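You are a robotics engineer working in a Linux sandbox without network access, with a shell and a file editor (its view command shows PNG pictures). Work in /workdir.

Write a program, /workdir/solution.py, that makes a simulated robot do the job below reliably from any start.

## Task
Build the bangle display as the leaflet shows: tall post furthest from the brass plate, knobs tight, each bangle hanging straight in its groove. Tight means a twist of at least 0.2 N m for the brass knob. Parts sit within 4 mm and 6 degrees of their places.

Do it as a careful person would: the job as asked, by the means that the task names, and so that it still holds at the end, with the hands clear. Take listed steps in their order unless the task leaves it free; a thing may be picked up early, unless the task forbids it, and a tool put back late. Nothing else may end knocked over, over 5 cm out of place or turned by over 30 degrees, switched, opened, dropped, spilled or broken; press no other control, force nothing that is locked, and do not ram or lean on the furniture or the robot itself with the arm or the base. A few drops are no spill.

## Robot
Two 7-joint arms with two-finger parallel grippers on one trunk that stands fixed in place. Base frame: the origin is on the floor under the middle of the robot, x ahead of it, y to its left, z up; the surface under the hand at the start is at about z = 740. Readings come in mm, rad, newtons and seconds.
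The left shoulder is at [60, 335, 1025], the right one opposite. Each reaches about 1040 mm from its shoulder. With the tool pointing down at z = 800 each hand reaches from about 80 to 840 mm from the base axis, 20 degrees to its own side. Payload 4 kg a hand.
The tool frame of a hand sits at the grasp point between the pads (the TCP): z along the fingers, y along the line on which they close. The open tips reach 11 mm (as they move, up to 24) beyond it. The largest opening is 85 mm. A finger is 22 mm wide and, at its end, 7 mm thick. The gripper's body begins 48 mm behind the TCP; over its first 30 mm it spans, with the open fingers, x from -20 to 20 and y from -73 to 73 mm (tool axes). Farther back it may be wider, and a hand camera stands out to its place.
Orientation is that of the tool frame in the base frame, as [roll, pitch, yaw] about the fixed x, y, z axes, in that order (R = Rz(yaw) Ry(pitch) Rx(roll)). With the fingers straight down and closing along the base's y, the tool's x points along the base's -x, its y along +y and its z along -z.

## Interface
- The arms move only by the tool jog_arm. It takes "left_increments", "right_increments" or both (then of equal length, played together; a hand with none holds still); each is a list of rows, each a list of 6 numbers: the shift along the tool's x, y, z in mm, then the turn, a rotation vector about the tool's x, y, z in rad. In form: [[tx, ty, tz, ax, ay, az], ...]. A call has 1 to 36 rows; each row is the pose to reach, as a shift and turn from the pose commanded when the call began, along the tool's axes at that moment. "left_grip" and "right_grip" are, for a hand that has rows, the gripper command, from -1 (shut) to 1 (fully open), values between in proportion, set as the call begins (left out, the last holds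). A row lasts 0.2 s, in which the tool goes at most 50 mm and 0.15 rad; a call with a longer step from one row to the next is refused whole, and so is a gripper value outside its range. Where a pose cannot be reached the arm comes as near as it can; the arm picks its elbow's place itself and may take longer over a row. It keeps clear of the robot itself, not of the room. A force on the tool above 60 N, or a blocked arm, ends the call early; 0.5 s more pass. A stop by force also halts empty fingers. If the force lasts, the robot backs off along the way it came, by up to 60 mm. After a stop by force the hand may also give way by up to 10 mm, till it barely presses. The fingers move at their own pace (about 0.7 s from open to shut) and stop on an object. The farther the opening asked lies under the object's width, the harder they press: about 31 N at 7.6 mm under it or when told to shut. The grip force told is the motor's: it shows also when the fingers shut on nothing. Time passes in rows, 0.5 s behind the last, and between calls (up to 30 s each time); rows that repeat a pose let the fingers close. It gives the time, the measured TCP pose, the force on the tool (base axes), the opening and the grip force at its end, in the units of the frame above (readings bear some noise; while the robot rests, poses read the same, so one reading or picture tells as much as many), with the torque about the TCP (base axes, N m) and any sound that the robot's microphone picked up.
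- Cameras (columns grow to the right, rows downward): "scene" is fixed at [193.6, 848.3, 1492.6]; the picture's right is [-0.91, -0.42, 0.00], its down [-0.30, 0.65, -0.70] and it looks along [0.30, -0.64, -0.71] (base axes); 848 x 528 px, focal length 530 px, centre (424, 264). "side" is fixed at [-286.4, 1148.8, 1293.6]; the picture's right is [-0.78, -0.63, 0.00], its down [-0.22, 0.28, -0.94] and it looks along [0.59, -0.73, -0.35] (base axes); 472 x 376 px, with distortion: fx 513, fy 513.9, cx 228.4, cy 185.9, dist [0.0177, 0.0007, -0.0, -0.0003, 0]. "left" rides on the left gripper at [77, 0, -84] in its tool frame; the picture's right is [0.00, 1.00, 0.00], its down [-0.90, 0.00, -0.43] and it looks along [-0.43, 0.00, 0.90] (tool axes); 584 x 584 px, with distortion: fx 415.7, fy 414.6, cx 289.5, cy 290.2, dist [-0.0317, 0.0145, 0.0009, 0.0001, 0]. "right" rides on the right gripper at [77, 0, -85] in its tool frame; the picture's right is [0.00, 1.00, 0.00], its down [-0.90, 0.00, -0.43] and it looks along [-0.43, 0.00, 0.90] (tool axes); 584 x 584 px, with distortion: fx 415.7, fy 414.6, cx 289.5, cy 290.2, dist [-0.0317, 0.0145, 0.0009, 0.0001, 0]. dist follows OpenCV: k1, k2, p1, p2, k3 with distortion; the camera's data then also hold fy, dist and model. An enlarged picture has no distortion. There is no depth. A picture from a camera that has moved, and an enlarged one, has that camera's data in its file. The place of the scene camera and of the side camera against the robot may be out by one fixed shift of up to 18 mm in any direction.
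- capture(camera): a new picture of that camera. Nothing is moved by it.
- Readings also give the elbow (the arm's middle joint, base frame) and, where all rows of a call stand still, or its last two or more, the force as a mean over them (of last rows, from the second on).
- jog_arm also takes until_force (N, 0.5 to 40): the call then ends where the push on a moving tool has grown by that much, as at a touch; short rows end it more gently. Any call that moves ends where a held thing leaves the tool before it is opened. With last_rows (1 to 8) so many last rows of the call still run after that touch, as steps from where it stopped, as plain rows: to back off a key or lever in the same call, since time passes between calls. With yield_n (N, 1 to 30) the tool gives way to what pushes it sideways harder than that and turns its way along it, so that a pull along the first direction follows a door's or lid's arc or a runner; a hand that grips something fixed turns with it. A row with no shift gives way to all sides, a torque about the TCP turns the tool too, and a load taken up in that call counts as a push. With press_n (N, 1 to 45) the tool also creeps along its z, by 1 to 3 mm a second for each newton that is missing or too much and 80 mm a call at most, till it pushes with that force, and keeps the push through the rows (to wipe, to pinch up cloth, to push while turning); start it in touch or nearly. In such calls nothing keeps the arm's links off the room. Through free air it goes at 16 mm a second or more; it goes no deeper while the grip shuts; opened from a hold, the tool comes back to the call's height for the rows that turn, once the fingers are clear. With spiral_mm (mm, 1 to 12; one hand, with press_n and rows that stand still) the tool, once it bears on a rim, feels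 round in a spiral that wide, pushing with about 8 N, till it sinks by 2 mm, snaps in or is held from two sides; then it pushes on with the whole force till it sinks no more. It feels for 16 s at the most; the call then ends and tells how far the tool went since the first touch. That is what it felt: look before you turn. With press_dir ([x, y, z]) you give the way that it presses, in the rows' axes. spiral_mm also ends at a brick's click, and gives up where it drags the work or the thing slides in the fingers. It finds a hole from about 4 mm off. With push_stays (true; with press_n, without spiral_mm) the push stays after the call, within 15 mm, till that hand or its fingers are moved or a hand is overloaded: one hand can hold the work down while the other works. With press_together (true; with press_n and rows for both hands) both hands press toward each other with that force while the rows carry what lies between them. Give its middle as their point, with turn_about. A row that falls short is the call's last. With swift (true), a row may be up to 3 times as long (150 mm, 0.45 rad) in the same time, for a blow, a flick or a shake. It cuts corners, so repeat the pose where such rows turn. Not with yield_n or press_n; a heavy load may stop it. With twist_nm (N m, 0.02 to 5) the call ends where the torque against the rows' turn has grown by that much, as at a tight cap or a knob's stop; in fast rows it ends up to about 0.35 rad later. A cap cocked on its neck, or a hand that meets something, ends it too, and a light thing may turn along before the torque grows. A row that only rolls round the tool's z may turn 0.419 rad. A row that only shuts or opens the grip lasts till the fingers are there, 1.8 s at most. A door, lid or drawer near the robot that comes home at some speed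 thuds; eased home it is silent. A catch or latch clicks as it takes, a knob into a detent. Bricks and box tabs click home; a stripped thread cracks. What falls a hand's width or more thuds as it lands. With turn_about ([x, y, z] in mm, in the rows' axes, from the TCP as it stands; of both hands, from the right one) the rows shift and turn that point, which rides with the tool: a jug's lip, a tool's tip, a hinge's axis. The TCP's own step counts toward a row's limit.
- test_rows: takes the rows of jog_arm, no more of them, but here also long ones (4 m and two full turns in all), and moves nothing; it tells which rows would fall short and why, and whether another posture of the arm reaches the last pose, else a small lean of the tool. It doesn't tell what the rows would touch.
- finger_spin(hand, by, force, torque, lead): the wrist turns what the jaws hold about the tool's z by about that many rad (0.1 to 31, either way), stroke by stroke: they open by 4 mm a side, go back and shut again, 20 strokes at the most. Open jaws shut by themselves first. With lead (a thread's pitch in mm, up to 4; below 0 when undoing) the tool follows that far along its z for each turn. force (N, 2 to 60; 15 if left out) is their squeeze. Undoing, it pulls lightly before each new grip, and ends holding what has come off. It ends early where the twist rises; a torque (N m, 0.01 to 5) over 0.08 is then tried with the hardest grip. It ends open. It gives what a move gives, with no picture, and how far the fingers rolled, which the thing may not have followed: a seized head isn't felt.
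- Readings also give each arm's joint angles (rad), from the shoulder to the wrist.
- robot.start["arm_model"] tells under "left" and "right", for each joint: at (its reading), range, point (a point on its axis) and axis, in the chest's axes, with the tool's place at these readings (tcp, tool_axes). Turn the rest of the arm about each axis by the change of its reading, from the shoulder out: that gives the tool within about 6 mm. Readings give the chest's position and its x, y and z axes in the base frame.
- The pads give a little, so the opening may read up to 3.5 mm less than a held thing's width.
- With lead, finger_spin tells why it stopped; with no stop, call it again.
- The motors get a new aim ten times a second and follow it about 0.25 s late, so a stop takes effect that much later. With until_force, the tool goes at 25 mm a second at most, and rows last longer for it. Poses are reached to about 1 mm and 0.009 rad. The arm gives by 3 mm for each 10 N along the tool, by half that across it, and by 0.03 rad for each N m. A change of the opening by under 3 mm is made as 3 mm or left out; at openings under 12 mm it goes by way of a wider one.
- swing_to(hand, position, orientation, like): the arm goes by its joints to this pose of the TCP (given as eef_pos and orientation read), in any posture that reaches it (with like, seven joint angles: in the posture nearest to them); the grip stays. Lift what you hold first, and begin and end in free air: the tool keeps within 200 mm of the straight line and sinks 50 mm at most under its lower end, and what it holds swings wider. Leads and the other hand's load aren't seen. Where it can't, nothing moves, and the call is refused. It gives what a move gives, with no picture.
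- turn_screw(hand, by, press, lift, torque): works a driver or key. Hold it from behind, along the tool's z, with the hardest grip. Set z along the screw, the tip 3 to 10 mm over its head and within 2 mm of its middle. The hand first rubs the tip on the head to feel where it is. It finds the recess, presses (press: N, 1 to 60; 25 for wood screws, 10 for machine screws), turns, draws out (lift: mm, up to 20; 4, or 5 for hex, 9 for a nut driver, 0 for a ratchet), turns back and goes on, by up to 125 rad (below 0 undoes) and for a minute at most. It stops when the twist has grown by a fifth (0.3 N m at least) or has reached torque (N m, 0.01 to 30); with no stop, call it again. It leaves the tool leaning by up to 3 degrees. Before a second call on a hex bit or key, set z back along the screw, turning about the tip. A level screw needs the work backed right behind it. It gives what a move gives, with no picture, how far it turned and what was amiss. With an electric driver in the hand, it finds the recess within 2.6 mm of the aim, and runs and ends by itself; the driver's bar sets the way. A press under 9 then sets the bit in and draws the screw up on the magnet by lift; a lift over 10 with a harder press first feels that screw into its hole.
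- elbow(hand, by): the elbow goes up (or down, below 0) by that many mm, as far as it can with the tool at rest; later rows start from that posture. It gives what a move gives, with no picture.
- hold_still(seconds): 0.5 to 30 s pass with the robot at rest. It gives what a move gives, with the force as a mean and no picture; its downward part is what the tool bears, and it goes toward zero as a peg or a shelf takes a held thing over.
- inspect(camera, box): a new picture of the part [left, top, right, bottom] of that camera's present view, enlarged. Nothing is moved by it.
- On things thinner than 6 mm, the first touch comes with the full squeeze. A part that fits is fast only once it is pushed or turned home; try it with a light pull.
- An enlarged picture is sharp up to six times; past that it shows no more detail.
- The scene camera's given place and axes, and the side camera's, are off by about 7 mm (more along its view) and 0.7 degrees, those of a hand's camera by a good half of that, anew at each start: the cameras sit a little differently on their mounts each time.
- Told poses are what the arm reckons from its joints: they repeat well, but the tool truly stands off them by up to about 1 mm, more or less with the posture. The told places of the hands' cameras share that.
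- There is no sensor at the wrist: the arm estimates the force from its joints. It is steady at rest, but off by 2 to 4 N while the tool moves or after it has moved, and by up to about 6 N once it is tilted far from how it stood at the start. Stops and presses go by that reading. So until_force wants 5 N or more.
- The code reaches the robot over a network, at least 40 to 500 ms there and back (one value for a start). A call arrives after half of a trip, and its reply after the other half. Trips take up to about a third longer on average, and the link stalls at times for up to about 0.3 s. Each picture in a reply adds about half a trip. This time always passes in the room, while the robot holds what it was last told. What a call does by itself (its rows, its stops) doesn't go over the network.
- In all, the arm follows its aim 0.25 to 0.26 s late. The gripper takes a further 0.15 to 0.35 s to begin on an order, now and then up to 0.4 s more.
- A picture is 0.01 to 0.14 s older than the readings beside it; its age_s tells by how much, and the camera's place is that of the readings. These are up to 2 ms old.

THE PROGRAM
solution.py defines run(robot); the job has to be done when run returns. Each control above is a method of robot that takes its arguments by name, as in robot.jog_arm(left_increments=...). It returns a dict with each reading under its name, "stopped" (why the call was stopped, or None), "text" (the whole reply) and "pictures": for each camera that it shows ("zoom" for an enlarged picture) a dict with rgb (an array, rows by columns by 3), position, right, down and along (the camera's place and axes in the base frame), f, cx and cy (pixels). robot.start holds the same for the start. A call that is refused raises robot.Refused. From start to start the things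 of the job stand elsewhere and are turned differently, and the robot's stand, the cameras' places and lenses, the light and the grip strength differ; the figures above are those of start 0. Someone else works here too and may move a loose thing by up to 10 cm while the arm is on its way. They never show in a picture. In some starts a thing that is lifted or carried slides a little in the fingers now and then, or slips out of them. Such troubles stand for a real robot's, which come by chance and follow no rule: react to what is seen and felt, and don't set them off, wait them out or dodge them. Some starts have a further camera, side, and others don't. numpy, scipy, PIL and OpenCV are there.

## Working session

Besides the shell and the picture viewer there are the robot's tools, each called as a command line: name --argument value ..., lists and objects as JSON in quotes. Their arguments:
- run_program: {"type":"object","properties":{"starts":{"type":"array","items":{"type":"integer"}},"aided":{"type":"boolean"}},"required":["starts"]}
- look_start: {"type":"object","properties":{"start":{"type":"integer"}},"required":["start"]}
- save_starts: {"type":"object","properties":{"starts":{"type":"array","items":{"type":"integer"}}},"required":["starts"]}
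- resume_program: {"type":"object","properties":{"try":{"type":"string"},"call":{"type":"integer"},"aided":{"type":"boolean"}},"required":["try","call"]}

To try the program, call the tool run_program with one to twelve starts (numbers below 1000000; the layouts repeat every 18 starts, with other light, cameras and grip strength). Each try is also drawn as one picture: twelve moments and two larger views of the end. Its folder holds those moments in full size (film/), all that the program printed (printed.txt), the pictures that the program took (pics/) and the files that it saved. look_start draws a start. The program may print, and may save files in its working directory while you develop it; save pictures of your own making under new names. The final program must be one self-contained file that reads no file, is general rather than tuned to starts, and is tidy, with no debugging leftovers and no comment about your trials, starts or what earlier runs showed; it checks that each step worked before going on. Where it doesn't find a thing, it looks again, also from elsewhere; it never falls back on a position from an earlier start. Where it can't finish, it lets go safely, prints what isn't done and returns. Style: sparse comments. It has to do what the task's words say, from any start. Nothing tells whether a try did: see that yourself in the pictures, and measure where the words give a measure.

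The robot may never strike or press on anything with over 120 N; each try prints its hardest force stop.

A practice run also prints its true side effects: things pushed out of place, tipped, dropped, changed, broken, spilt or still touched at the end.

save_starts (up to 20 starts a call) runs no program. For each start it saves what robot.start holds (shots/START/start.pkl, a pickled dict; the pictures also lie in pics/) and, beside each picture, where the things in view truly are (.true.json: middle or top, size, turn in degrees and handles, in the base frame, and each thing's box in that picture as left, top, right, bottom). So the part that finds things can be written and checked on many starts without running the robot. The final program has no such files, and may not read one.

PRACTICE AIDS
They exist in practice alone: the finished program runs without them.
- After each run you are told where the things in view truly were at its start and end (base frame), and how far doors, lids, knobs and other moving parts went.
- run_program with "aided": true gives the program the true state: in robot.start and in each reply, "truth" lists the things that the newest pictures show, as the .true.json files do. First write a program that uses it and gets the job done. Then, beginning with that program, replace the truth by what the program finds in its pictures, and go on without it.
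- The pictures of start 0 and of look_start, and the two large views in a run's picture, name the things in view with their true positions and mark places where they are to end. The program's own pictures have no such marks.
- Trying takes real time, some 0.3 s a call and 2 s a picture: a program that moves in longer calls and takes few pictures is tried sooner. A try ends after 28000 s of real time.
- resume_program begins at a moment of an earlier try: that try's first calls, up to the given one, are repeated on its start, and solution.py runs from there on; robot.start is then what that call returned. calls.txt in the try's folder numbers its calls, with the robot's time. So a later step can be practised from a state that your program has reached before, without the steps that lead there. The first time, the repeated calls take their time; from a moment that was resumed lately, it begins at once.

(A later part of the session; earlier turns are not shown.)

```bash
cd /workdir; cat src/e_job.py
```

```text
# ---------------------------------------------------------------- taking and letting go

class Handler(Lookout):
    """Takes parts however they lie, and brings them into a grip in which they can be fitted."""

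    def __init__(self, robot):
        super().__init__(robot)
        self.tray = []

    def threaded(self, thing, pose):
        """Whether a bangle at this pose is round one of the bars."""
        places = [apply(inverse(bar.pose), pose[:3, 3]) for bar in self.things if bar.part is BAR and bar.slot]
        return isinstance(thing.part, Ring) and any(abs(x) < BAR_END and np.hypot(y, z) < 25 for x, y, z in places)

    def lift_for(self, thing):
        return Z * (10 if self.threaded(thing, thing.pose) else 40 if thing.stray else thing.part.lift)

    def grips_for(self, thing, wish, final=False):
        """The cost, the grip and the tool's pose of the best way to take a thing."""
        options = []
        for rank, grip in enumerate(thing.part.grips if thing.stray else thing.part.grips[:1]):
            if grip.final or not final:
                cost, tool = self.hand_for(thing, thing.pose, grip, wish, [self.lift_for(thing)])
                options.append((cost + 150 * bool(rank) + 150 * (not grip.final) + 4 * rank, grip, tool))
        return min(options, key=lambda option: option[0])

    def aim_at(self, thing, wish):
        _, grip, tool = self.grips_for(thing, wish)
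        if tool is None:
            self.lose(thing)
            raise Trouble(f'the hand has no room at the {thing.part.kind}')
        return grip, levelled(tool)

    def pick(self, thing, wish):
        arm, part = self.arm, thing.part
        grip, tool = self.aim_at(thing, wish)
        for _ in range(3):
            self.go(arm.within_reach(backed(tool, grip.standoff)), grip.opening)
            if thing.stray:
                return self.take(thing, grip, tool)
            fit = part.locate(arm.look(), thing.pose)
            if fit.quality < part.seen:
                break
            moved, thing.pose, before = apart(fit.pose, thing.pose), fit.pose, tool
            grip, tool = self.aim_at(thing, before)
            if moved < 7 and turned(tool, before) < 25:
                return self.take(thing, grip, tool)
        self.lose(thing)
        raise Trouble(f'the {part.kind} is not where it was')

    def take(self, thing, grip, tool):
        arm, kind = self.arm, thing.part.kind
        near = backed(tool, grip.overlap + (20 if thing.stray else 6))
        arm.travel(near)
        arm.align(near, within=0.8)
        if arm.feel(tool):
            if apart(arm.pose, tool) > grip.spare:
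                self.balked.append(tool)
                self.lose(thing)
                arm.travel(near)
                raise Trouble(f'the fingers met something at the {kind}')
            arm.move(backed(arm.aim, 1.5))
        arm.grip(0)
        if abs(arm.opening - grip.width) > 3:
            self.lose(thing)
            arm.grip(grip.opening)
            arm.travel(near)
            raise Trouble(f'the fingers missed the {kind}')
        if thing.part is BAR:
            self.tray.append(np.r_[thing.middle[:2], TABLE_Z + TRAY_TOP])
        lift = self.lift_for(thing)
        arm.holding, self.load, self.losses[thing.part] = arm.opening, thing, 0
        self.grip = grip._replace(held=shifted(grip.held, apply(inverse(arm.pose), tool[:3, 3]) * (1, 0, 1)))
        arm.travel(shifted(arm.aim, lift), pace=20)

    def fetch(self, part, wish):
        """Has a part of this kind in the hand, in a grip in which it can be fitted; one that lies astray goes first."""
        def effort(thing):
            return self.grips_for(thing, wish)[0] + apart(thing.pose, self.plinth) - 1000 * thing.stray

        for _ in range(4):
            if self.load and (self.load.part is not part or not self.grip.final):
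                self.put_down()
            if not self.load:
                self.pick(min(self.find(part), key=effort), wish)
            if self.grip.final:
                return self.load
        raise Trouble(f'the {part.kind} cannot be brought into a good grip')

    def put_down(self):
        """Lays the load on the plinth or on the bars' tray, so that it can be taken in a better grip."""
        thing, part = self.load, self.load.part
        least, best = np.inf, None
        for spot in list(apply(self.plinth, grid((-90, 90), (-35, 35), [0]))) + self.tray[:2]:
            for yaw in range(0, 360, 20):
                poses = [flat(spot, yaw) @ lay for lay in part.lays]
                cost, tool = min(((cost + 300 * rank, tool) for rank, (cost, tool) in enumerate(
                    self.hand_for(thing, pose, self.grip, facing(180), [50 * Z]) for pose in poses)), key=lambda option: option[0])
                if cost < least and self.gaps([shifted(tool, 8 * Z)])[0][0] > 3:
                    cost += min(self.grips_for(Thing(part, poses[0], stray=True), facing(180), final=True)[0], 1000)
                    if cost < least:
                        least, best = cost, tool
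        if best is None:
            raise Trouble(f'there is no room to put the {part.kind} down')
        self.go(shifted(best, 40 * Z))
        self.arm.feel(shifted(best, -15 * Z), force=6)
        self.release()
        self.stand_off(self.grip)
        self.recover()

    def release(self):
        """Opens the hand; what was in it will have to be looked for."""
        thing, self.load = self.load, None
        thing.pose = self.arm.pose @ self.held
        self.lose(thing)
        self.arm.grip(self.grip.opening)

    def recover(self):
        if self.load and not self.arm.holding:
            self.release()
        while self.astray:
            part = self.astray.pop(0)
            self.rummage(part, self.whereabouts[part])

    def measure_load(self, view, doubt=1.0):
        """Sees how the part really sits in the fingers, where it may have slid down or swung."""
        part = self.load.part
        fit = part.in_hand(view, view.tool @ self.held, doubt)
        if fit.quality < 0.72:
            other = best_of(part.in_hand(view, shifted(view.tool @ turn @ self.held, -Z * drop), max(doubt, 1.0))
                            for turn in turns(Y, part.swings) for drop in part.slides)
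            fit = other if other.quality > fit.quality + 0.1 else fit
        if fit.quality < 0.35:
            raise Trouble(f'the {part.kind} cannot be made out in the hand')
        self.grip = self.grip._replace(held=inverse(view.tool) @ fit.pose)
        return fit.pose

    def room_for(self, pose, wish, ways, skip=()):
        """A pose of the tool that has the load at this pose."""
        tool = self.hand_for(self.load, pose, self.grip, wish, ways, skip)[1]
        if tool is None:
            raise Trouble('the hand has no room there')
        return tool

    def tool_for(self, pose, like):
        """The tool's pose that has the load at this pose, turned as little as may be from `like`."""
        return min((pose @ turn @ inverse(self.held) for turn in self.load.part.likes), key=lambda tool: turned(tool, like))

    def let_go(self, pose, *slot):
        self.arm.grip(self.grip.opening)
        self.load.pose, self.load.slot, self.load = pose, slot, None

    def stand_off(self, grip):
        arm = self.arm
        clear, off = backed(arm.aim, grip.overlap + 6), backed(arm.aim, grip.standoff)
        arm.travel(*([off] if arm.reaches(off) else [clear, arm.within_reach(off)]), pace=25)

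    def insert(self, tool, depth):
        """Lowers the load from over its seat until it is home."""
        arm, start = self.arm, self.arm.aim
        above = shifted(tool, Z * (depth + 3))
        if not arm.feel(above):
            arm.align(above, self.held[:3, 3], within=0.35)
            for feeling in ({}, {'spiral_mm': 4}, {'spiral_mm': 6}):
                if feeling:
                    arm.press(10, **feeling)
                if arm.pose[2, 3] > tool[2, 3] + 1.5:
                    arm.feel(shifted(arm.aim, Z * (tool[2, 3] - 4 - arm.pose[2, 3])), force=6)
                if arm.pose[2, 3] < tool[2, 3] + 3.5:
                    return arm.press(8)
        arm.travel(at_height(arm.aim, start[2, 3]), pace=10)
        raise Trouble(f'the {self.load.part.kind} does not go home')


# ---------------------------------------------------------------- the display

GATE = BAR_END + 28
STROKE = 270.0
TRIES = 6
ENDS = {1: 'right', -1: 'left'}

Step = namedtuple('Step', 'name slot action arguments')


class Job(Handler):
    def __init__(self, robot):
        super().__init__(robot)
        self.done = set()

    def seated(self, thing, view):
        """Whether a picture shows a part at its place on the display."""
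        fit = thing.part.fit([self.without(view)], thing.pose, thing.part.play)
        if fit.quality < thing.part.seen or apart(fit.pose, thing.pose) > thing.part.tolerance or turned(fit.pose, thing.pose) > 5:
            return False
        thing.pose = thing.pose if isinstance(thing.part, Ring) else fit.pose
        return True

    def verify(self, thing):
        """Makes sure that a part is at its place; if it isn't, it counts as loose again, unless it bears the next part."""
        ahead, lean = heading(self.plinth[:3, 1]), 25 if isinstance(thing.part, Ring) else 10
        if self.seated(thing, self.arm.look()) or self.seated(thing, self.overlook(thing.middle, 220, ahead + 180, lean)):
            return
        self.relocate()
        if self.seated(thing, self.overlook(thing.middle, 220, ahead + 100, lean)):
            return
        tier, stage = thing.slot[:2]
        if not self.at(tier, {'post': 'bar', 'bar': 'knob'}.get(stage)):
            self.lose(thing)
        raise Trouble(f'the {thing.part.kind} is not at its place')

    def sight(self, thing, view, doubt):
        """Takes a fresh sighting of a part of the display; a poor one calls its step into doubt."""
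        below = [other for other in self.things if other.middle[2] < thing.middle[2] - 40]
        fit = thing.part.fit([self.without_display(view, [thing] + below)], thing.pose, doubt)
        if fit.quality < 0.4 or apart(fit.pose, thing.pose) > 8:
            self.done.discard(thing.slot)
            raise Trouble(f'the {thing.part.kind} is not where it was')
        thing.pose = fit.pose
        return fit.pose

    def sight_bar(self, tier, view):
        return self.sight(self.at(tier, 'bar'), view, (2.5, 2.5, 0.5, 0.1, 0.4, 1.5))

    def set_post(self, tier):
        arm = self.arm
        if not self.at(tier, 'post'):
            self.fetch(POSTS[tier], facing(90))
            mouth = frame((0, tier.side * SOCKET_Y, 0))
            tool = self.room_for(shifted(self.plinth @ mouth, -Z * SOCKET_DEPTH), facing(90), [60 * Z])
            self.go(shifted(tool, Z * (SOCKET_DEPTH + 35) - 22 * unit(tool[:3, 0] * (1, 1, 0))))
            view = arm.look()
            pose = self.measure_load(view, 1.5)
            fit = fit_edges([self.without_display(view)], Plinth(), self.plinth, (3, 3, 0.3, 0.01, 0.01, 1))
            if fit.quality < 0.4 or apart(fit.pose, self.plinth) > 8:
                self.relocate()
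                raise Trouble('the plinth is not where it was')
            self.plinth, socket = fit.pose, fit.pose @ mouth
            close = arm.zoom(view, np.vstack([apply(socket, square(SOCKET_WIDTH + 6, 0)), apply(pose, block(26, 26, -2, 25))]))
            self.measure_load(close, 0.6)
            fit = fit_edges([self.without_display(close)], Socket(), socket, (1, 1, 0.05, 0.01, 0.01, 0.1))
            seat = shifted(fit.pose if fit.quality > 0.5 else socket, -Z * SOCKET_DEPTH)
            tool = self.tool_for(seat, tool)
            arm.travel(shifted(tool, Z * (SOCKET_DEPTH + 25)), pace=20)
            self.insert(tool, SOCKET_DEPTH)
            self.let_go(seat, tier, 'post')
            self.stand_off(self.grip)
        self.verify(self.at(tier, 'post'))

    def set_bar(self, tier):
        arm, post = self.arm, self.at(tier, 'post')
        if not self.at(tier, 'bar'):
            self.fetch(BAR, facing(180))
            on_post, over = frame((0, 0, tier.length + HUB[2] / 2)), Z * (TENON_LENGTH + STUD_LENGTH + 10)
            tool = self.room_for(post.pose @ on_post, facing(90), [over], [post])
            aside = -50 * np.sign(tool[0, 1]) * tool[:3, 1] - 20 * tool[:3, 0]
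            self.go(shifted(tool, over + aside))
            view = arm.look()
            self.measure_load(view)
            seat = self.sight(post, view, (1, 1, 0.3, 0.6, 0.6, 1)) @ on_post
            tool = self.tool_for(seat, tool)
            arm.travel(shifted(tool, over + aside), shifted(tool, over))
            self.insert(tool, TENON_LENGTH)
            self.let_go(seat, tier, 'bar')
            self.stand_off(self.grip)
        self.verify(self.at(tier, 'bar'))

    def set_knob(self, tier):
        if not self.at(tier, 'knob'):
            self.fetch(KNOB, facing(180))
            self.start_knob(tier)
            self.spin(self.at(tier, 'knob'))
        self.tighten(tier)

    def over(self, place, roll):
        """The tool's pose round a knob at this place, with the wrist rolled that far from its stop."""
        return hand_pose(place + Z * KNOB.grips[0].held[2, 3], heading(place - self.arm.shoulder) + roll)

    def start_knob(self, tier):
        """Sets the knob on its stud, where it sinks a little if the two are in line."""
        arm = self.arm
        stud = (0, 0, TENON_LENGTH + STUD_LENGTH - HUB[2] / 2)
        tip = apply(self.at(tier, 'bar').pose, stud)
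        tool = self.over(tip, 180 + STROKE / 2)
        self.go(arm.within_reach(shifted(tool, 16 * Z - 30 * tool[:3, 0])))
        view = arm.look()
        self.measure_load(view)
        tip = apply(upright(self.sight_bar(tier, view)), stud)

        def sinks(x, y):
            above = shifted(tool, tip + tool[:3, :3] @ (x, y, -5) - apply(tool, self.held[:3, 3]))
            arm.travel(above, pace=20)
            arm.align(above, within=0.45)
            if not arm.feel(shifted(arm.aim, -15 * Z), pace=3, force=5):
                arm.travel(above)
                raise Trouble('the knob missed the stud')
            return tip[2] - apply(arm.pose, self.held[:3, 3])[2]

        # A touch beside the hole tells how deep the knob sits in the fingers, which the picture leaves in doubt.
        fit = KNOB.fit([view], view.tool @ shifted(self.held, -Z * sinks(0, 6.5)), (2.5, 0.3, 0.1, 0.1, 0.5, 0.01))
        self.grip = self.grip._replace(held=inverse(view.tool) @ fit.pose)
        for x, y in ((0, 0), (1.5, 0), (-1.5, 0), (0, 1.5), (0, -1.5), (3, 0), (-3, 0)):
            arm.move(shifted(arm.aim, 4 * Z))
            if sinks(x, y) > 2.5:
                return self.let_go(frame(tip - 4.2 * Z), tier, 'knob')
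        arm.travel(shifted(arm.aim, 15 * Z))
        raise Trouble('the knob does not take the stud')

    def lose_knob(self, knob):
        self.lose(knob)
        self.arm.grip(KNOB.grips[0].opening)
        self.stand_off(KNOB.grips[0])
        raise Trouble('the knob has come off its stud')

    def spin(self, knob):
        """Runs the knob most of the way down its stud by long turns of the wrist."""
        arm, grip = self.arm, KNOB.grips[0]
        for stroke in range(7):
            if stroke:
                arm.roll(-rad(STROKE))
            arm.align(self.over(knob.pose[:3, 3], 180 + STROKE / 2), within=0.9)
            arm.grip(0)
            if abs(arm.opening - grip.width) > 4:
                self.lose_knob(knob)
            stopped = arm.roll(rad(STROKE), 1.5)
            arm.grip(grip.opening)
            knob.pose = shifted(knob.pose, -Z * STROKE / 360)
            if stopped:
                break

    def tighten(self, tier):
        """Turns the knob until it twice in a row withstands more than the twist asked for."""
        arm, knob, grip = self.arm, self.at(tier, 'knob'), KNOB.grips[0]
        top = frame((0, 0, HUB[2] / 2))
        tool = self.over(apply(self.at(tier, 'bar').pose @ top, 0.5 * Z), 220)
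        if apart(arm.pose, tool) > 15:
            self.go(backed(tool, 40), grip.opening)
        tight = 0
        for _ in range(8):
            arm.travel(tool)
            arm.raise_elbow()
            arm.align(tool, within=0.9)
            reply = arm.call('finger_spin', hand='left', by=9.0, force=20, torque=0.35, lead=1.0)
            arm.aim = arm.pose
            if arm.opening < grip.width:
                self.lose_knob(knob)
            tight = tight + 1 if 'torque' in (reply.get('stopped') or '') else 0
            if tight == 2:
                break
        self.stand_off(grip)
        if tight < 2:
            raise Trouble('the knob does not come tight')
        view = arm.look()
        knob.pose = self.sight_bar(tier, view) @ top
        if not self.seated(knob, view):
            raise Trouble('the knob is not down on its bar')

    def straighten(self, tier):
        """Tightening turns the bar within its play; this turns it back in line with the plinth."""
        arm, bar, grip = self.arm, self.at(tier, 'bar'), BAR.grips[0]
        straight = flat(bar.pose[:3, 3], heading(self.plinth[:3, 0]))
        tool = self.hand_for(bar, straight, grip, facing(90), [45 * Z], [self.at(tier, 'post'), self.at(tier, 'knob')])[1]
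        if tool is None or abs(bar.pose[:3, 0] @ self.plinth[:3, 1]) < np.sin(rad(0.8)):
            return
        self.go(backed(tool, 45), grip.opening)
        arm.align(backed(tool, 45), within=0.7)
        if not arm.feel(shifted(arm.aim, -45 * Z)):
            arm.grip(0)
            arm.grip(grip.opening)
        self.stand_off(grip)
        self.sight_bar(tier, arm.look())

    def hang(self, tier, groove, end):
        arm, bar = self.arm, self.at(tier, 'bar')
        if not self.at(tier, groove, end):
            ring = self.fetch(RINGS[tier.colours[groove]], facing(180, 25))
            on_axis = frame((end * GROOVES[groove], 0, 0))
            if not self.threaded(ring, arm.pose @ self.held):
                self.go_to_gate(tier, on_axis, frame((end * GATE, 0, 0)))
            start, tool = arm.aim, self.tool_for(bar.pose @ on_axis, arm.aim)
            if arm.feel(tool, force=8):
                arm.travel(start, pace=10)
                raise Trouble('the bangle caught on the way')
            lower = [shifted(tool, -Z * by) for by in np.arange(RING_SAG - 1)]
            free = self.gaps(lower, [t for t in self.things if t is not bar], self.grip.opening, NOTHING)[0] > 1.4
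            low = lower[max(free.sum() - 1, 0)]
            arm.travel(low, pace=8)
            arm.align(low, self.held[:3, 3], within=0.8)
            self.let_go(bar.pose @ on_axis @ frame(-Z * RING_SAG), tier, groove, end)
            self.stand_off(self.grip)
        self.verify(self.at(tier, groove, end))

    def go_to_gate(self, tier, on_axis, gate):
        """Brings the bangle in line with its bar, just off the bar's end."""
        arm, bar = self.arm, self.at(tier, 'bar')
        way = bar.pose[:3, :3] @ (gate - on_axis)[:3, 3]
        stand = [self.at(tier, stage) for stage in ('post', 'bar', 'knob')]
        tool = self.room_for(bar.pose @ on_axis, facing(180, 15), [way / 2, way, way + 60 * Z], stand)
        self.go(shifted(tool, way + 60 * Z))
        view = arm.look()
        self.measure_load(view)
        if angle(view.pose[:3, 2], -Z) < 50:
            self.sight_bar(tier, view)
        arm.travel(self.tool_for(bar.pose @ gate, tool))

    def look_over(self):
        """Looks at the finished display; a bangle that seems out of place is seen to again."""
        for end in ENDS:
            view = self.overlook(apply(self.plinth, (end * GROOVES[1], 0, 150)), 320, heading(self.plinth[:3, 1]) + 180, 25)
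            for thing in self.things:
                if isinstance(thing.part, Ring) and thing.slot[-1] == end and not self.seated(thing, view):
                    self.done.discard(thing.slot)

    def steps(self):
        yield Step('finding the parts', ('survey',), self.survey, ())
        # A fallen post may be out of the hand's reach until the other one has left the rack.
        for tier in sorted(TIERS, key=lambda tier: self.losses[POSTS[tier]] // 2):
            yield Step(f'the {tier.name} post', (tier, 'post'), self.set_post, (tier,))
        for name, action in (('bar', self.set_bar), ('knob', self.set_knob)):
            for tier in TIERS:
                yield Step(f'the {tier.name} {name}', (tier, name), action, (tier,))
        for tier in TIERS:
            yield Step(f'straightening the {tier.name} bar', (tier, 'straight'), self.straighten, (tier,))
        for groove in range(len(GROOVES)):
            for tier in TIERS:
                for end, side in ENDS.items():
                    yield Step(f'the {tier.colours[groove]} bangle at the {side}', (tier, groove, end), self.hang, (tier, groove, end))
        yield Step('the last look', ('look',), self.look_over, ())

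    def needs(self, step):
        """Whether the work cannot go on while this step is unfinished."""
        return step.action not in (self.straighten, self.look_over) and not self.at(*step.slot)

    def attempt(self, step, failures):
        try:
            self.recover()
            if self.load and failures == 3 and not self.threaded(self.load, self.arm.pose @ self.held):
                self.put_down()
            step.action(*step.arguments)
        except Trouble as trouble:
            print(f'{step.name}: {trouble}')
            return False
        self.done.add(step.slot)
        return True

    def leave(self):
        """Lays down what the hand still holds, and takes the hand clear."""
        try:
            if self.arm.holding and not self.threaded(self.load, self.arm.pose @ self.held):
                self.put_down()
        except Trouble as trouble:
            print(trouble)
        try:
            if self.load:
                self.release()
                self.stand_off(self.grip)
            self.rise(HIGH_Z + 120)
        except Trouble as trouble:
            print(trouble)

    def build(self):
        failures = Counter()
        self.arm.park_other()
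        while True:
            due = [step for step in self.steps() if step.slot not in self.done]
            step = next((step for step in due if failures[step.name] < TRIES or self.needs(step)), None)
            if step is None or failures[step.name] == TRIES:
                break
            failures[step.name] += not self.attempt(step, failures[step.name])
        self.leave()
        print('Not done: ' + ', '.join(step.name for step in due) if due else 'The display is built.')


def run(robot):
    Job(robot).build()
```

```bash
cd /workdir; cat dev/mock2.py; echo ------; cat dev/e_drop3.py; echo ------; cat dev/debug.py; echo -----; cat dev/build.py; echo ----; cat dev/h.py; echo ---; cat dev/sum.py; ls runs
```

```text
# kinematic check of the rescue grips
import sys; sys.argv.append('999')
exec(open('mock.py').read())
import copy, io, contextlib
TRIES=3
Part.examine=Knob.examine=lambda s,v,g: Fit(g,1.)
W={}
def settle(part,pose):
    if part is BAR: return at_height(upright(pose),pose[2,3]-8) if abs(pose[2,2])>.68 else pose
    if part is KNOB and pose[2,2]>.7: return frame(apply(pose,part.centre)-11*Z)
    if isinstance(part,Ring) and abs(pose[2,0])<.5: return flat(pose[:3,3]-35*Z,0)@LYING
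    return pose
_rel=Job.release
def rel(s): t=s.load; _rel(s); W['pose']=settle(t.part,shifted(t.pose,15*Z)); W['log'].append('down')
Job.release=rel
_rum=Job.rummage
def rum(s,part,place):
    if 'pose' not in W or part is not W['part']: return _rum(s,part,place)
    s.rise(); [s.overlook(np.r_[place[:2],770],400,y,5) for y in (200,90)]
    s.things.append(Thing(part,W['pose'],[V(s.arm.pose)]))
Job.rummage=rum
_take=Job.take
def take(s,t,g,tool): W['log'].append([x is g for x in t.part.grips].index(True)) if t.views else 0; return _take(s,t,g,tool)
Job.take=take
_stand=Job.stand_off
kinds=[a for a in sys.argv[1:] if a in('short','tall','bar','side','inv','ring')]
rng=np.random.default_rng(1)
for kind in kinds:
  out=[]
  for n in range(0,18,2):
    G=truth(n); r=R(n); J=Job(r); W.clear(); W['log']=[]; J.arm.park_other(); S=list(J.steps())
    k={'short':1,'tall':2,'bar':3+n%4//2,'side':5+n%4//2,'inv':5+n%4//2,'ring':9+n%12}[kind]
    for st in S[:k]: assert J.attempt(st,0)
    part={'short':POSTS[TIERS[0]],'tall':POSTS[TIERS[1]],'bar':BAR,'side':KNOB,'inv':KNOB}.get(kind) or RINGS[S[k].name.split()[1]]
    J.find(part); base=copy.deepcopy((J.things,J.arm.state,J.arm.aim,J.done,r.T,r.o),{id(p):p for p in [BAR,KNOB,*POSTS.values(),*RINGS.values()]})
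    for rep in range(3):
        J.things,J.arm.state,J.arm.aim,J.done,r.T,r.o=copy.deepcopy(base,{id(p):p for p in [BAR,KNOB,*POSTS.values(),*RINGS.values()]}); J.load=J.arm.holding=None; J.astray=[]; J.balked=[]; J.losses.clear(); J.losses[part]=1
        t=J.loose(part)[0]; J.things.remove(t)
        for _ in range(500):
            place=t.middle+rng.uniform(-1,1,3)*(60 if kind=='bar' else 140); yaw=rng.uniform(0,360); place[2]=740
            pose=flat(place,yaw)@{'bar':frame(Z*26)@turns(X,[90])[0],'side':frame(Z*13)@LYING@frame(-Z*9),'inv':frame(Z*21.5)@LYING@LYING}.get(kind,part.lays[0])
            if kind=='bar': pose=flat(place+6*Z,heading(t.pose[:3,0])+rng.uniform(-20,20))@frame(Z*20)@turns(X,[90])[0]
            A=carried(pose,part.balls); B=np.vstack([carried(x.pose,x.part.balls) for x in J.things]+[carried(J.plinth,Plinth.balls)])
            if (cdist(A[:,:3],B[:,:3])-A[:,3:]-B[:,3]).min()>8 and (abs(apply(inverse(J.plinth),place)[:2])>(130,80)).any() and place[0]>260: break
        W.update(pose=pose,part=part,log=[]); J.whereabouts[part]=place; J.astray=[part]; t0=time.time(); r.t=0
        f=io.StringIO()
        with contextlib.redirect_stdout(f): 
            for i in range(5):
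                if S[k].slot not in J.done: J.attempt([x for x in J.steps() if x.slot not in J.done][0],0)
            ok=S[k].slot in J.done
        out.append(f'{"ok" if ok else "FAIL"}{W["log"]}'.replace("'down'",'d').replace(' ',''))
        if not ok: print('  ',kind,n,place[:2],round(yaw),f.getvalue().replace('\n',' / ')[-230:])
        if time.time()-t0>15: print('   slow',kind,time.time()-t0)
  print(kind,' '.join(out))
------


# induced drops inside the real job
_take, _plan = Job.take, {}
def _taken(self, thing, grip, tool):
    _take(self, thing, grip, tool)
    arm, part = self.arm, thing.part
    if not _plan:
        rng = _plan['rng'] = np.random.default_rng(int(self.plinth[0, 3] * 1000))
        _plan.update({POSTS[TIERS[rng.integers(2)]]: 1, BAR: rng.integers(1, 3), KNOB: rng.integers(1, 3), RINGS[('green', 'red')[rng.integers(2)]]: rng.integers(1, 3)})
    rng = _plan['rng']
    if thing.views: return
    _plan[part] = _plan.get(part, 0) - 1
    if _plan[part]: return
    to = unit((self.plinth[:3, 3] - arm.aim[:3, 3]) * (1, 1, 0)); sign = rng.choice((-1, 1))
    for _ in range(20):
        if part is BAR: goal = shifted(arm.aim, to * rng.uniform(0, 40) + Z * rng.uniform(0, 50)) @ frame(axes=rot(X * rad(rng.choice((-1, 1)) * rng.choice((55, 55, 30)))))
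        elif part is KNOB: goal = shifted(arm.aim, to * rng.uniform(15, 70) + Z * rng.uniform(0, 40)) @ frame(axes=rot(Y * rad(rng.choice((-1, 1)) * rng.uniform(40, 70))))
        elif isinstance(part, Post): goal = shifted(arm.aim, to * rng.uniform(0, 80) + Z * rng.uniform(0, 40)) @ frame(axes=rot(Y * rad(rng.uniform(-15, 15))))
        else: goal = shifted(arm.aim, to * rng.uniform(20, 150) + Z * rng.uniform(0, 60))
        if arm.reaches(goal) and self.gaps([goal])[0][0] > 8 and self.gaps([goal])[1][0] > 785: break
    else: goal = arm.aim
    arm.travel(goal); arm.holding = None
    arm.grip(85); _say('DROPPED', part.kind, goal[:3, 3])
    raise Trouble('induced drop')
Job.take = _taken
_steps = Job.steps
Job.steps = lambda self: list(_steps(self))[:13]
------


# ================= development logging
import time as _time, traceback as _tb, pickle as _pk
_log = open('log.txt', 'w')
np.set_printoptions(precision=1, suppress=True, linewidth=200)
_state = {'n': 0, 'clock': 0.0}
def _say(*a):
    _log.write(' '.join(str(x) for x in a) + '\n'); _log.flush()
def _desc(T): return f'({T[0,3]:.1f} {T[1,3]:.1f} {T[2,3]:.1f}) yaw {heading(T[:3,0]):.1f} tilt {angle(T[:3,2],Z):.1f}'
_call = Arm.call
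def _logged(self, control, **a):
    try:
        return _call(self, control, **a)
    finally:
        s = self.state; _state['n'] += 1
        b = {k: (len(v) if k.endswith('increments') else (round(v, 2) if isinstance(v, float) else v)) for k, v in a.items() if k not in ('hand', 'camera')}
        ex = {k: v for k, v in s.items() if k.startswith(('fingers', 'strokes', 'the left tool'))} if control == 'finger_spin' or 'spiral_mm' in a else ''
        r, y, l = self.split(self.pose)
        _say(f"#{_state['n']} {s['clock']:.1f} {control}", ' '.join(f'{k.replace("left_","")[:6]}={v}' for k, v in b.items()),
             *(() if control in ('capture', 'inspect') else ('->', np.array(s['left_eef_pos']), f'yaw {y % 360:.0f} lean {np.degrees(np.linalg.norm(l)):.0f}', 'off', self.pose[:3, 3] - self.aim[:3, 3], 'F', np.array(s['left_contact_force']), 'o', s['left_opening'], 'elb', int(s['left_elbow'][2]), 'q', ','.join(f'{q:.1f}' for q in s['left_joint angles']),
             (s.get('stopped') or '')[:90], ex, [l for l in s.get('text', '').split('\n') if 'sound' in l or 'heard' in l or 'microphone' in l] or '')))
        if control in ('capture', 'inspect'):
            _views[_state['n']] = dict(tool=self.pose, opening=self.opening, mount=self.mount, held=_job[0].held if _job[0].load else None, plinth=_job[0].plinth,
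                                       things=[(t.part.kind, getattr(t.part, 'length', 0), t.pose, bool(t.slot), t is _job[0].load) for t in _job[0].things])
            _pk.dump(_views, open('views.pkl', 'wb'))
            T = s.get('truth')
            if T:
                T = T if isinstance(T, list) else T['things']
                for t in T:
                    k = (t['name'], tuple(t['centre']), t.get('yaw'), t.get('tilt'))
                    if k not in _truth: _truth.add(k); _say('      TRUTH', *k)
Arm.call = _logged
_views, _job, _truth = {}, [None], set()
_quiet, _kept = [0], []
def _flush(top=3):
    if _kept:
        _say(_kept[0][1])
        for q, line in sorted(_kept[1:], reverse=True)[:top]: _say(' ', line)
    _kept.clear()
def _wrap(name, show):
    f = globals()[name]
    def g(*a, **k):
        t = _time.process_time(); r = f(*a, **k); line = ' '.join(('   ', name, show(r, *a), f'{_time.process_time()-t:.1f}s'))
        if _quiet[0] and name.startswith('fit'): _kept.append((r.quality, line))
        elif not _quiet[0]: _say(line)
        return r
    globals()[name] = g
def _fit(r, v, part, guess, *a):
    d = inverse(guess) @ r.pose
    return f'{part if isinstance(part, str) else type(part).__name__} q {r.quality:.2f} {_desc(r.pose)} d {d[:3, 3]} {np.degrees(rotvec(d[:3, :3]))}'
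_wrap('fit_edges', _fit); _wrap('fit_ring', _fit)
_wrap('search', lambda r, v, m, *a: m[0][0] + ' ' + ' '.join(f'{x.quality:.2f}@{x.pose[0,3]:.0f},{x.pose[1,3]:.0f}' for x in r))
_wrap('calibrate', lambda r, *a: f'{r[0]} q {r[1].quality:.2f} {_desc(r[1].pose)}')
_wrap('plate_shows', lambda r, *a: f'{r:.2f}')
_attempt = Job.attempt
def _att(self, step, failures):
    _say('=====', step.name)
    return _attempt(self, step, failures)
Job.attempt = _att
_measure = Job.measure_load
def _meas(self, *a):
    _quiet[0] += 1
    try: r = _measure(self, *a)
    finally: _quiet[0] -= 1; _flush()
    g = [g for g in self.load.part.grips if g[1:] == self.grip[1:]][0]
    _say('    HELD', (self.held - g.held)[:3, 3], np.degrees(rotvec(self.held[:3, :3] @ g.held[:3, :3].T))); return r
Job.measure_load = _meas
_note = Job.note
def _noted(self, views, part, around, **k):
    _quiet[0] += 1; t = _time.process_time()
    try: _note(self, views, part, around, **k)
    finally: _quiet[0] -= 1; best = sorted((q for q, _ in _kept), reverse=True)[:6]; _kept.clear()
    if best: _say('    NOTE', part.kind, np.array(around[:2]), ' '.join(f'{q:.2f}' for q in best), '|', ' | '.join(_desc(t.pose) + '*' * t.stray for t in self.loose(part)), f'{_time.process_time()-t:.1f}s')
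Job.note = _noted
def _axis(part, T): return f'{apply(T, part.centre)} z {10 * T[:3, 2]} x {10 * T[:3, 0]}'
_examine = Part.examine
def _examined(self, views, guess):
    _quiet[0] += 1
    try: r = _examine(self, views, guess)
    finally: _quiet[0] -= 1; best = sorted((q for q, _ in _kept), reverse=True)[:5]; _kept.clear()
    if len(views) == 3 or r.quality > self.seen: _say('    STUDY' if len(views) == 3 else '    cand', self.kind, f'q {r.quality:.2f}', _axis(self, r.pose), ' '.join(f'{q:.2f}' for q in best))
    if len(views) == 3: _views[_state['n']]['study'] = (self.kind, guess, r.pose, r.quality); _pk.dump(_views, open('views.pkl', 'wb'))
    return r
Part.examine = _examined
_aim = Job.aim_at
def _aimed(self, thing, *a):
    grip, tool = _aim(self, thing, *a)
    if thing.stray: _say('    AIM', thing.part.kind, _axis(thing.part, thing.pose), 'grip', [g is grip for g in thing.part.grips].index(True), 'tool', tool[:3, 3], tool[:3, 2] * 10)
    return grip, tool
Job.aim_at = _aimed
_print = print
def print(*a):
    _say('!!!!!', *a); _print(f"#{_state['n']}", *[str(x)[:150] for x in a])
def run(robot):
    _job[0] = Job(robot)
    try:
        _job[0].build()
    except Exception:
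        _say(_tb.format_exc()); _print(_tb.format_exc()[-500:])
-----
import glob, sys
parts = [open(f).read().rstrip('\n') for f in sorted(glob.glob('/workdir/src/*.py'))]
text = '\n\n\n'.join(parts) + '\n'
if 'final' not in sys.argv:
    text += open('/workdir/dev/debug.py').read()
    for extra in sys.argv[1:]: text += open(extra).read()
compile(text, 'solution.py', 'exec')
open('/workdir/solution.py', 'w').write(text)
print(len(text.splitlines()), 'lines')
----
import glob, json, numpy as np, cv2, time
from PIL import Image
for _f in sorted(glob.glob('/workdir/src/[ab]_*.py')): exec(compile(open(_f).read(), _f, 'exec'))
np.set_printoptions(precision=2, suppress=True, linewidth=190)
def loadpic(f):
    f = f[:-4] if f.endswith('.png') else f
    d = json.load(open(f + '.json')); d['rgb'] = np.array(Image.open(f + '.png').convert('RGB')); return d
def toolof(pic):
    u,_,vt=np.linalg.svd(np.c_[pic['right'],pic['down'],pic['along']]); C=u@vt
    a=rad(25.4); Ct=np.c_[[0,1,0],[-np.cos(a),0,-np.sin(a)],[-np.sin(a),0,np.cos(a)]]
    R=C@Ct.T
    return frame(np.array(pic['position'])-R@np.array([77,0,-84.3]),R)
def lv(f, opening=85, mount=np.zeros(6)):
    p=loadpic(f); v=View(p,toolof(p),opening,mount); v.name=f; return v
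def truth(s):
    T={}
    for f in glob.glob(f'/workdir/shots/{s}/pics/*.true.json'):
        for t in json.load(open(f))['things']: T[(t['name'],tuple(t['centre']))]=t
    return lambda n:[t for t in T.values() if n in t['name']]
def draw(v, items, k=2, mask=True):
    im=v.rgb.copy()
    if mask: im[v.mask==0]=im[v.mask==0]*.7+[40,0,40]
    im=cv2.resize(im.clip(0,255).astype(np.uint8),None,fx=k,fy=k,interpolation=cv2.INTER_CUBIC)
    for part,pose in items:
        if isinstance(part,Ring):
            for u in v.project(apply(pose,Ring.line)): cv2.circle(im,tuple(((u+.5)*k).astype(int).tolist()),1,(255,255,255),-1)
            continue
        m=matches(v,part,pose,4)
        for u,o,s in zip(v.project(apply(pose,m[0])),m[3],m[4]):
            cv2.circle(im,tuple(((u+.5)*k).astype(int).tolist()),1,(0,255,255) if abs(o)<1.6 and s>FAINT else (255,0,255),-1)
    return im
def sheet(ims, cols, w, out='/tmp/m1.png'):
    ims=[cv2.resize(i if i.ndim==3 else np.dstack([i]*3),(w,int(w*i.shape[0]/i.shape[1])),interpolation=cv2.INTER_AREA) for i in ims]
    h=max(i.shape[0] for i in ims); M=np.zeros((h*((len(ims)+cols-1)//cols),w*cols,3),np.uint8)
    for k,i in enumerate(ims): M[k//cols*h:k//cols*h+i.shape[0],k%cols*w:k%cols*w+w]=i
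    Image.fromarray(M).save(out)
def desc(T): return f'({T[0,3]:6.1f} {T[1,3]:6.1f} {T[2,3]:6.1f}) yaw {heading(T[:3,0]):6.1f} tilt {angle(T[:3,2],Z):4.1f}'
S=(1,3,4,5,6,7,8,11,13,14)
def survey(s,m=np.zeros(6)):
    F=sorted(glob.glob(f'/workdir/runs/009_start{s}/pics/*_left.png'))[1:]
    return [lv(f,85 if i<6 else 40,m) for i,f in enumerate(F)]
import pickle
def replay(run):
    D=pickle.load(open(f'/workdir/runs/{run}/views.pkl','rb')); F=[f for f in sorted(glob.glob(f'/workdir/runs/{run}/pics/*.png'),key=lambda f:int(f.split('/')[-1].split('_')[0])) if '/000_' not in f]
    assert len(F)>=len(D),(len(F),len(D))
    files=dict(zip(sorted(D),F))
    def get(n,mount=None):
        d=D[n]; v=View(loadpic(files[n]),d['tool'],d['opening'],d['mount'] if mount is None else mount); v.d=d; v.name=files[n]; return v
    get.D=D; get.files=files; get.mount=D[max(D)]['mount']; return get
def show(*pairs,cols=3,w=520,crop=None):
    ims=[]
    for run,n in pairs:
        im=np.array(Image.open(replay(run).files[n]).convert('RGB'))
        if crop: im=im[crop[1]:crop[3],crop[0]:crop[2]].copy()
        cv2.putText(im,f'{run[4:]} #{n}',(4,18),0,.6,(255,0,255),2); ims.append(im)
    sheet(ims,cols,w)
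---
import sys,re,glob,numpy as np
for f in sorted(glob.glob(f'/workdir/runs/{sys.argv[1]}_start*/log.txt')):
    L=open(f).read().split('\n'); print('##',f.split('/')[-2]); step=''; n=0; out=[]
    for l in L:
        if l.startswith('#'): n=int(l[1:].split()[0])
        if l.startswith('====='): step=l[6:].replace('the ','').replace(' bangle at','')
        if 'HELD' in l:
            v=[float(x) for x in re.findall(r'-?\d+\.\d*',l)]
            if abs(np.array(v[:3])).max()>2.5 or abs(np.array(v[3:])).max()>2: out.append(f'#{n} {step} HELD {v[:3]} {v[3:]}')
        if 'search wood' in l and 'finding' not in step and l.count('@')==1: out.append(f'#{n} {step} RELOCATE')
        if 'swing_to' in l and n>3: out.append(f'#{n} swing')
        if 'heard' in l or 'spiral' in l or '!!!!' in l or 'DROPPED' in l: out.append(f'#{n} {step} '+re.sub(r'.*(heard.*|spiral\S*)',r'\1',l)[:90])
    print('\n'.join('  '+o for o in out))
002_start5
003_start0
004_start0
005_start0
006_start0
007_start0
008_start0
009_start1
009_start11
009_start13
009_start14
009_start3
009_start4
009_start5
009_start6
009_start7
009_start8
010_start0
010_start11
010_start6
011_start10
011_start12
011_start15
011_start16
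011_start17
011_start2
011_start6
011_start9
012_start18
012_start19
012_start20
012_start21
012_start22
012_start23
012_start25
012_start26
012_start27
012_start29
012_start31
012_start32
013_start36
013_start37
013_start39
013_start43
013_start46
014_start18
014_start36
014_start37
014_start39
014_start43
014_start46
015_start50
015_start51
015_start52
015_start53
015_start55
015_start57
016_start60
016_start61
016_start62
016_start63
016_start64
016_start65
016_start66
016_start67
016_start68
016_start69
016_start70
016_start71
```

```bash
cd /workdir; cat dev/mock.py; echo -----; cat dev/lg.py; echo ----; cat dev/kz.py; cat dev/ed.py; nproc; free -g
```

```text
import glob, sys, pickle, json, time, numpy as np
for _f in sorted(glob.glob('/workdir/src/*.py')): exec(compile(open(_f).read(), _f, 'exec'))
np.set_printoptions(precision=1, suppress=True, linewidth=190)
def truth(s):
    T={}
    for f in glob.glob(f'/workdir/shots/{s}/pics/*.true.json'):
        for t in json.load(open(f))['things']: T[(t['name'],tuple(t['centre']))]=t
    return lambda n:[t for t in T.values() if n in t['name']]
class R:
    class Refused(Exception): pass
    def __init__(s,n):
        s.start=pickle.load(open(f'../shots/{n}/start.pkl','rb')); s.T=frame(s.start['left_eef_pos'],Rotation.from_euler('xyz',s.start['left_orientation']).as_matrix()); s.o=85; s.t=0; s.path=[]
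    def rep(s,**k): return dict(dict(left_eef_pos=s.T[:3,3].tolist(),left_orientation=Rotation.from_matrix(s.T[:3,:3]).as_euler('xyz').tolist(),left_opening=s.o,left_elbow=[0,0,2000],**{'left_joint angles':[0]*7},stopped=None,clock=s.t,left_contact_force=[0,0,0]),**k)
    def jog_arm(s,left_increments,left_grip=None,**k):
        last=np.zeros(6); assert len(left_increments)<=36
        for r in np.array(left_increments):
            roll=abs(r[:2]).max()<1e-6 and abs(r[3:5]).max()<1e-6
            assert np.linalg.norm(r[:3]-last[:3])<50.01 and np.linalg.norm(rotvec(rot(last[3:]).T@rot(r[3:])))<(.419 if roll else .1501),(r,last)
            s.t+=max(.2,np.linalg.norm(r[:3]-last[:3])/25*('until_force' in k)); last=r; s.path.append(s.T@frame(r[:3],rot(r[3:])))
        s.T=s.path[-1]; s.t+=.9
        if left_grip is not None:
            s.o=42.5*(left_grip+1)
            if s.o<1: s.o=min(((apart(t.pose,s.T@g.held)+min(turned(t.pose@l,s.T@g.held) for l in t.part.likes),g.width) for t in J.things for g in t.part.grips))[1]
        if 'until_force' in k and J.load and J.load.part.kind=='knob' and last[2]>14: s.k=getattr(s,'k',0)+1; s.T=shifted(s.T,(10 if s.k%2 else 6)*Z); return s.rep(stopped='force')
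        return s.rep()
    def swing_to(s,**k): return s.rep()
    def finger_spin(s,**k): s.t+=40; s.o=38; return s.rep(stopped='torque')
class V:
    def __init__(s,t): s.tool=t; s.pose=t@frame(CAMERA_AT,rot(-Y*rad(CAMERA_PITCH))); s.eye=s.pose[:3,3]
    def without(s,*a): return s
    def remount(s,m): pass
def _look(self):
    if '-v' in sys.argv: print('    look',self.pose[:3,3],np.array(self.split(self.pose)[1]%360).round(),np.degrees(self.split(self.pose)[2]),'ease',round(self.ease(self.pose)),J.load and J.load.part.kind)
    return V(self.pose)
Arm.look=_look; Arm.zoom=lambda s,v,p:v
def fit_edges(v,p,g,*a,**k): return Fit(g,1.)
fit_ring=fit_edges
def calibrate(v,p): return np.zeros(6),Fit(p,1.)
def plate_shows(v,p): return float(p[0,1]>0)
def search(views,marks,poses,around,reach,cell=3,count=4):
    z=poses[0][2,3]
    if marks is Plinth.marks: n='plinth'
    elif marks is Bar.marks: n='bar'
    elif marks is Knob.marks: n='knob'
    elif marks[0][0]=='wood': n='tall' if marks[0][1][:,2].max()>200 else 'short'
    else: n=marks[0][0]
    L=G(n)
    if n=='knob' and len(L)<2: L=[dict(centre=np.array(G('tall')[0]['centre'])*a+np.array(G('short')[0]['centre'])*(1-a),yaw=0) for a in (.35,.65)]
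    if len(L)<2 and n not in('plinth','tall','short'):
        A=np.array([t['centre'][:2] for t in G('bangle')]); 
        if not hasattr(G,'spare'):
            c=A.mean(0); u=np.linalg.svd(A-c)[2]; 
            y=rad(G('bangle')[0]['yaw']); e=np.array([np.cos(y),np.sin(y)]); 
            if abs(e[1])<.7: e=np.array([-e[1],e[0]])
            f=np.array([-e[1],e[0]]); a=(A-c)@e; b=(A-c)@f
            C=np.array([c+e*(a.min()+32*i)+f*bb for i in range(6) for bb in (b.min(),b.max())])
            G.spare=[p for p in C if np.linalg.norm(A-p,axis=1).min()>15]; G.got={}
        if n not in G.got: G.got[n]=[dict(centre=G.spare.pop(),yaw=G('bangle')[0]['yaw']) for _ in range(2-len(L)) if G.spare]
        L=L+G.got[n]
    return [Fit(flat((*t['centre'][:2],z),t['yaw']),3.) for t in L]
_r=Job.route
def _route(self,goal,*a):
    try: return _r(self,goal,*a)
    except Trouble:
        print('   from',self.arm.aim[:3,3],np.array(self.arm.split(self.arm.aim)[:2]),'to',goal[:3,3],np.array(self.arm.split(goal)[:2]),self.arm.reaches(goal),self.gaps([self.arm.aim,goal]).ravel()); raise
Job.route=_route; TRIES=1
if __name__!='__main__': sys.argv.append('999')
for n in [] if '999' in sys.argv else [int(a) for a in sys.argv[1:] if a.isdigit()] or range(18):
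    G=truth(n); r=R(n); J=Job(r); t=time.time(); print(n,end=' '); J.build()
    P=np.array([p[:3,3] for p in r.path]); print(f'   robot {r.t:.0f}s cpu {time.time()-t:.0f}s',P.min(0),P.max(0))
-----
import sys,re
# lg.py run from to : compact log
run,a,b=sys.argv[1],int(sys.argv[2]),int(sys.argv[3]); n=0
for l in open(f'/workdir/runs/{run}/log.txt'):
    if l.startswith('#'): n=int(l[1:].split()[0])
    if a<=n<=b and ('TRUTH' not in l or '-t' in sys.argv) and ('jog_arm' not in l or '-j' not in sys.argv) and not l.rstrip().endswith('capture'):
        l=l.replace('jog_arm increm=','j').replace('fit_edges ','').replace(': the force on the tool changed by as much as was asked; the c','').replace('(left hand)','').replace('stopped in row','STOP')
        l=re.sub(r' +',' ',l).replace('[ ','[').replace(' ]',']'); l=re.sub(r' \d\.\ds$','',l.rstrip())
        if '-e' not in sys.argv: l=re.sub(r' elb \d+ q7? \S+','',l)
        print(l[:210])
----
from h import *
import sys
# crops round brass blobs near a place
def crops(run, ns, place, half=32):
    g=replay(run); out=[]
    for n in ns:
        if n not in g.D: continue
        v=g(n); u=v.project(np.array([place]))[0]; s=v.scale(np.array(place,float)); r=int(half*s)
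        im=cv2.getRectSubPix(v.rgb,(2*r,2*r),tuple(map(float,u))).clip(0,255).astype(np.uint8)
        im=cv2.resize(im,(300,300),interpolation=cv2.INTER_CUBIC); cv2.putText(im,f'{run[-2:]} #{n} {s:.1f}',(4,18),0,.6,(255,0,255),2); out.append(im)
    return out
if __name__=='__main__':
    ims=crops('015_start51',(200,202,205,210,213),(485,346,752))+crops('015_start53',(148,150,152,231,234),(495,240,752))+crops('015_start57',(186,188,190,193,211),(500,432,757))
    sheet(ims,5,300)
class Ed:
    def __init__(s,p): s.p='/workdir/'+p; s.s=open(s.p).read()
    def __call__(s,a,b):
        assert s.s.count(a)>=1,a
        s.s=s.s.replace(a,b); open(s.p,'w').write(s.s); return s
2
               total        used        free      shared  buff/cache   available
Mem:               3           0           3           0           0           3
Swap:              0           0           0
```

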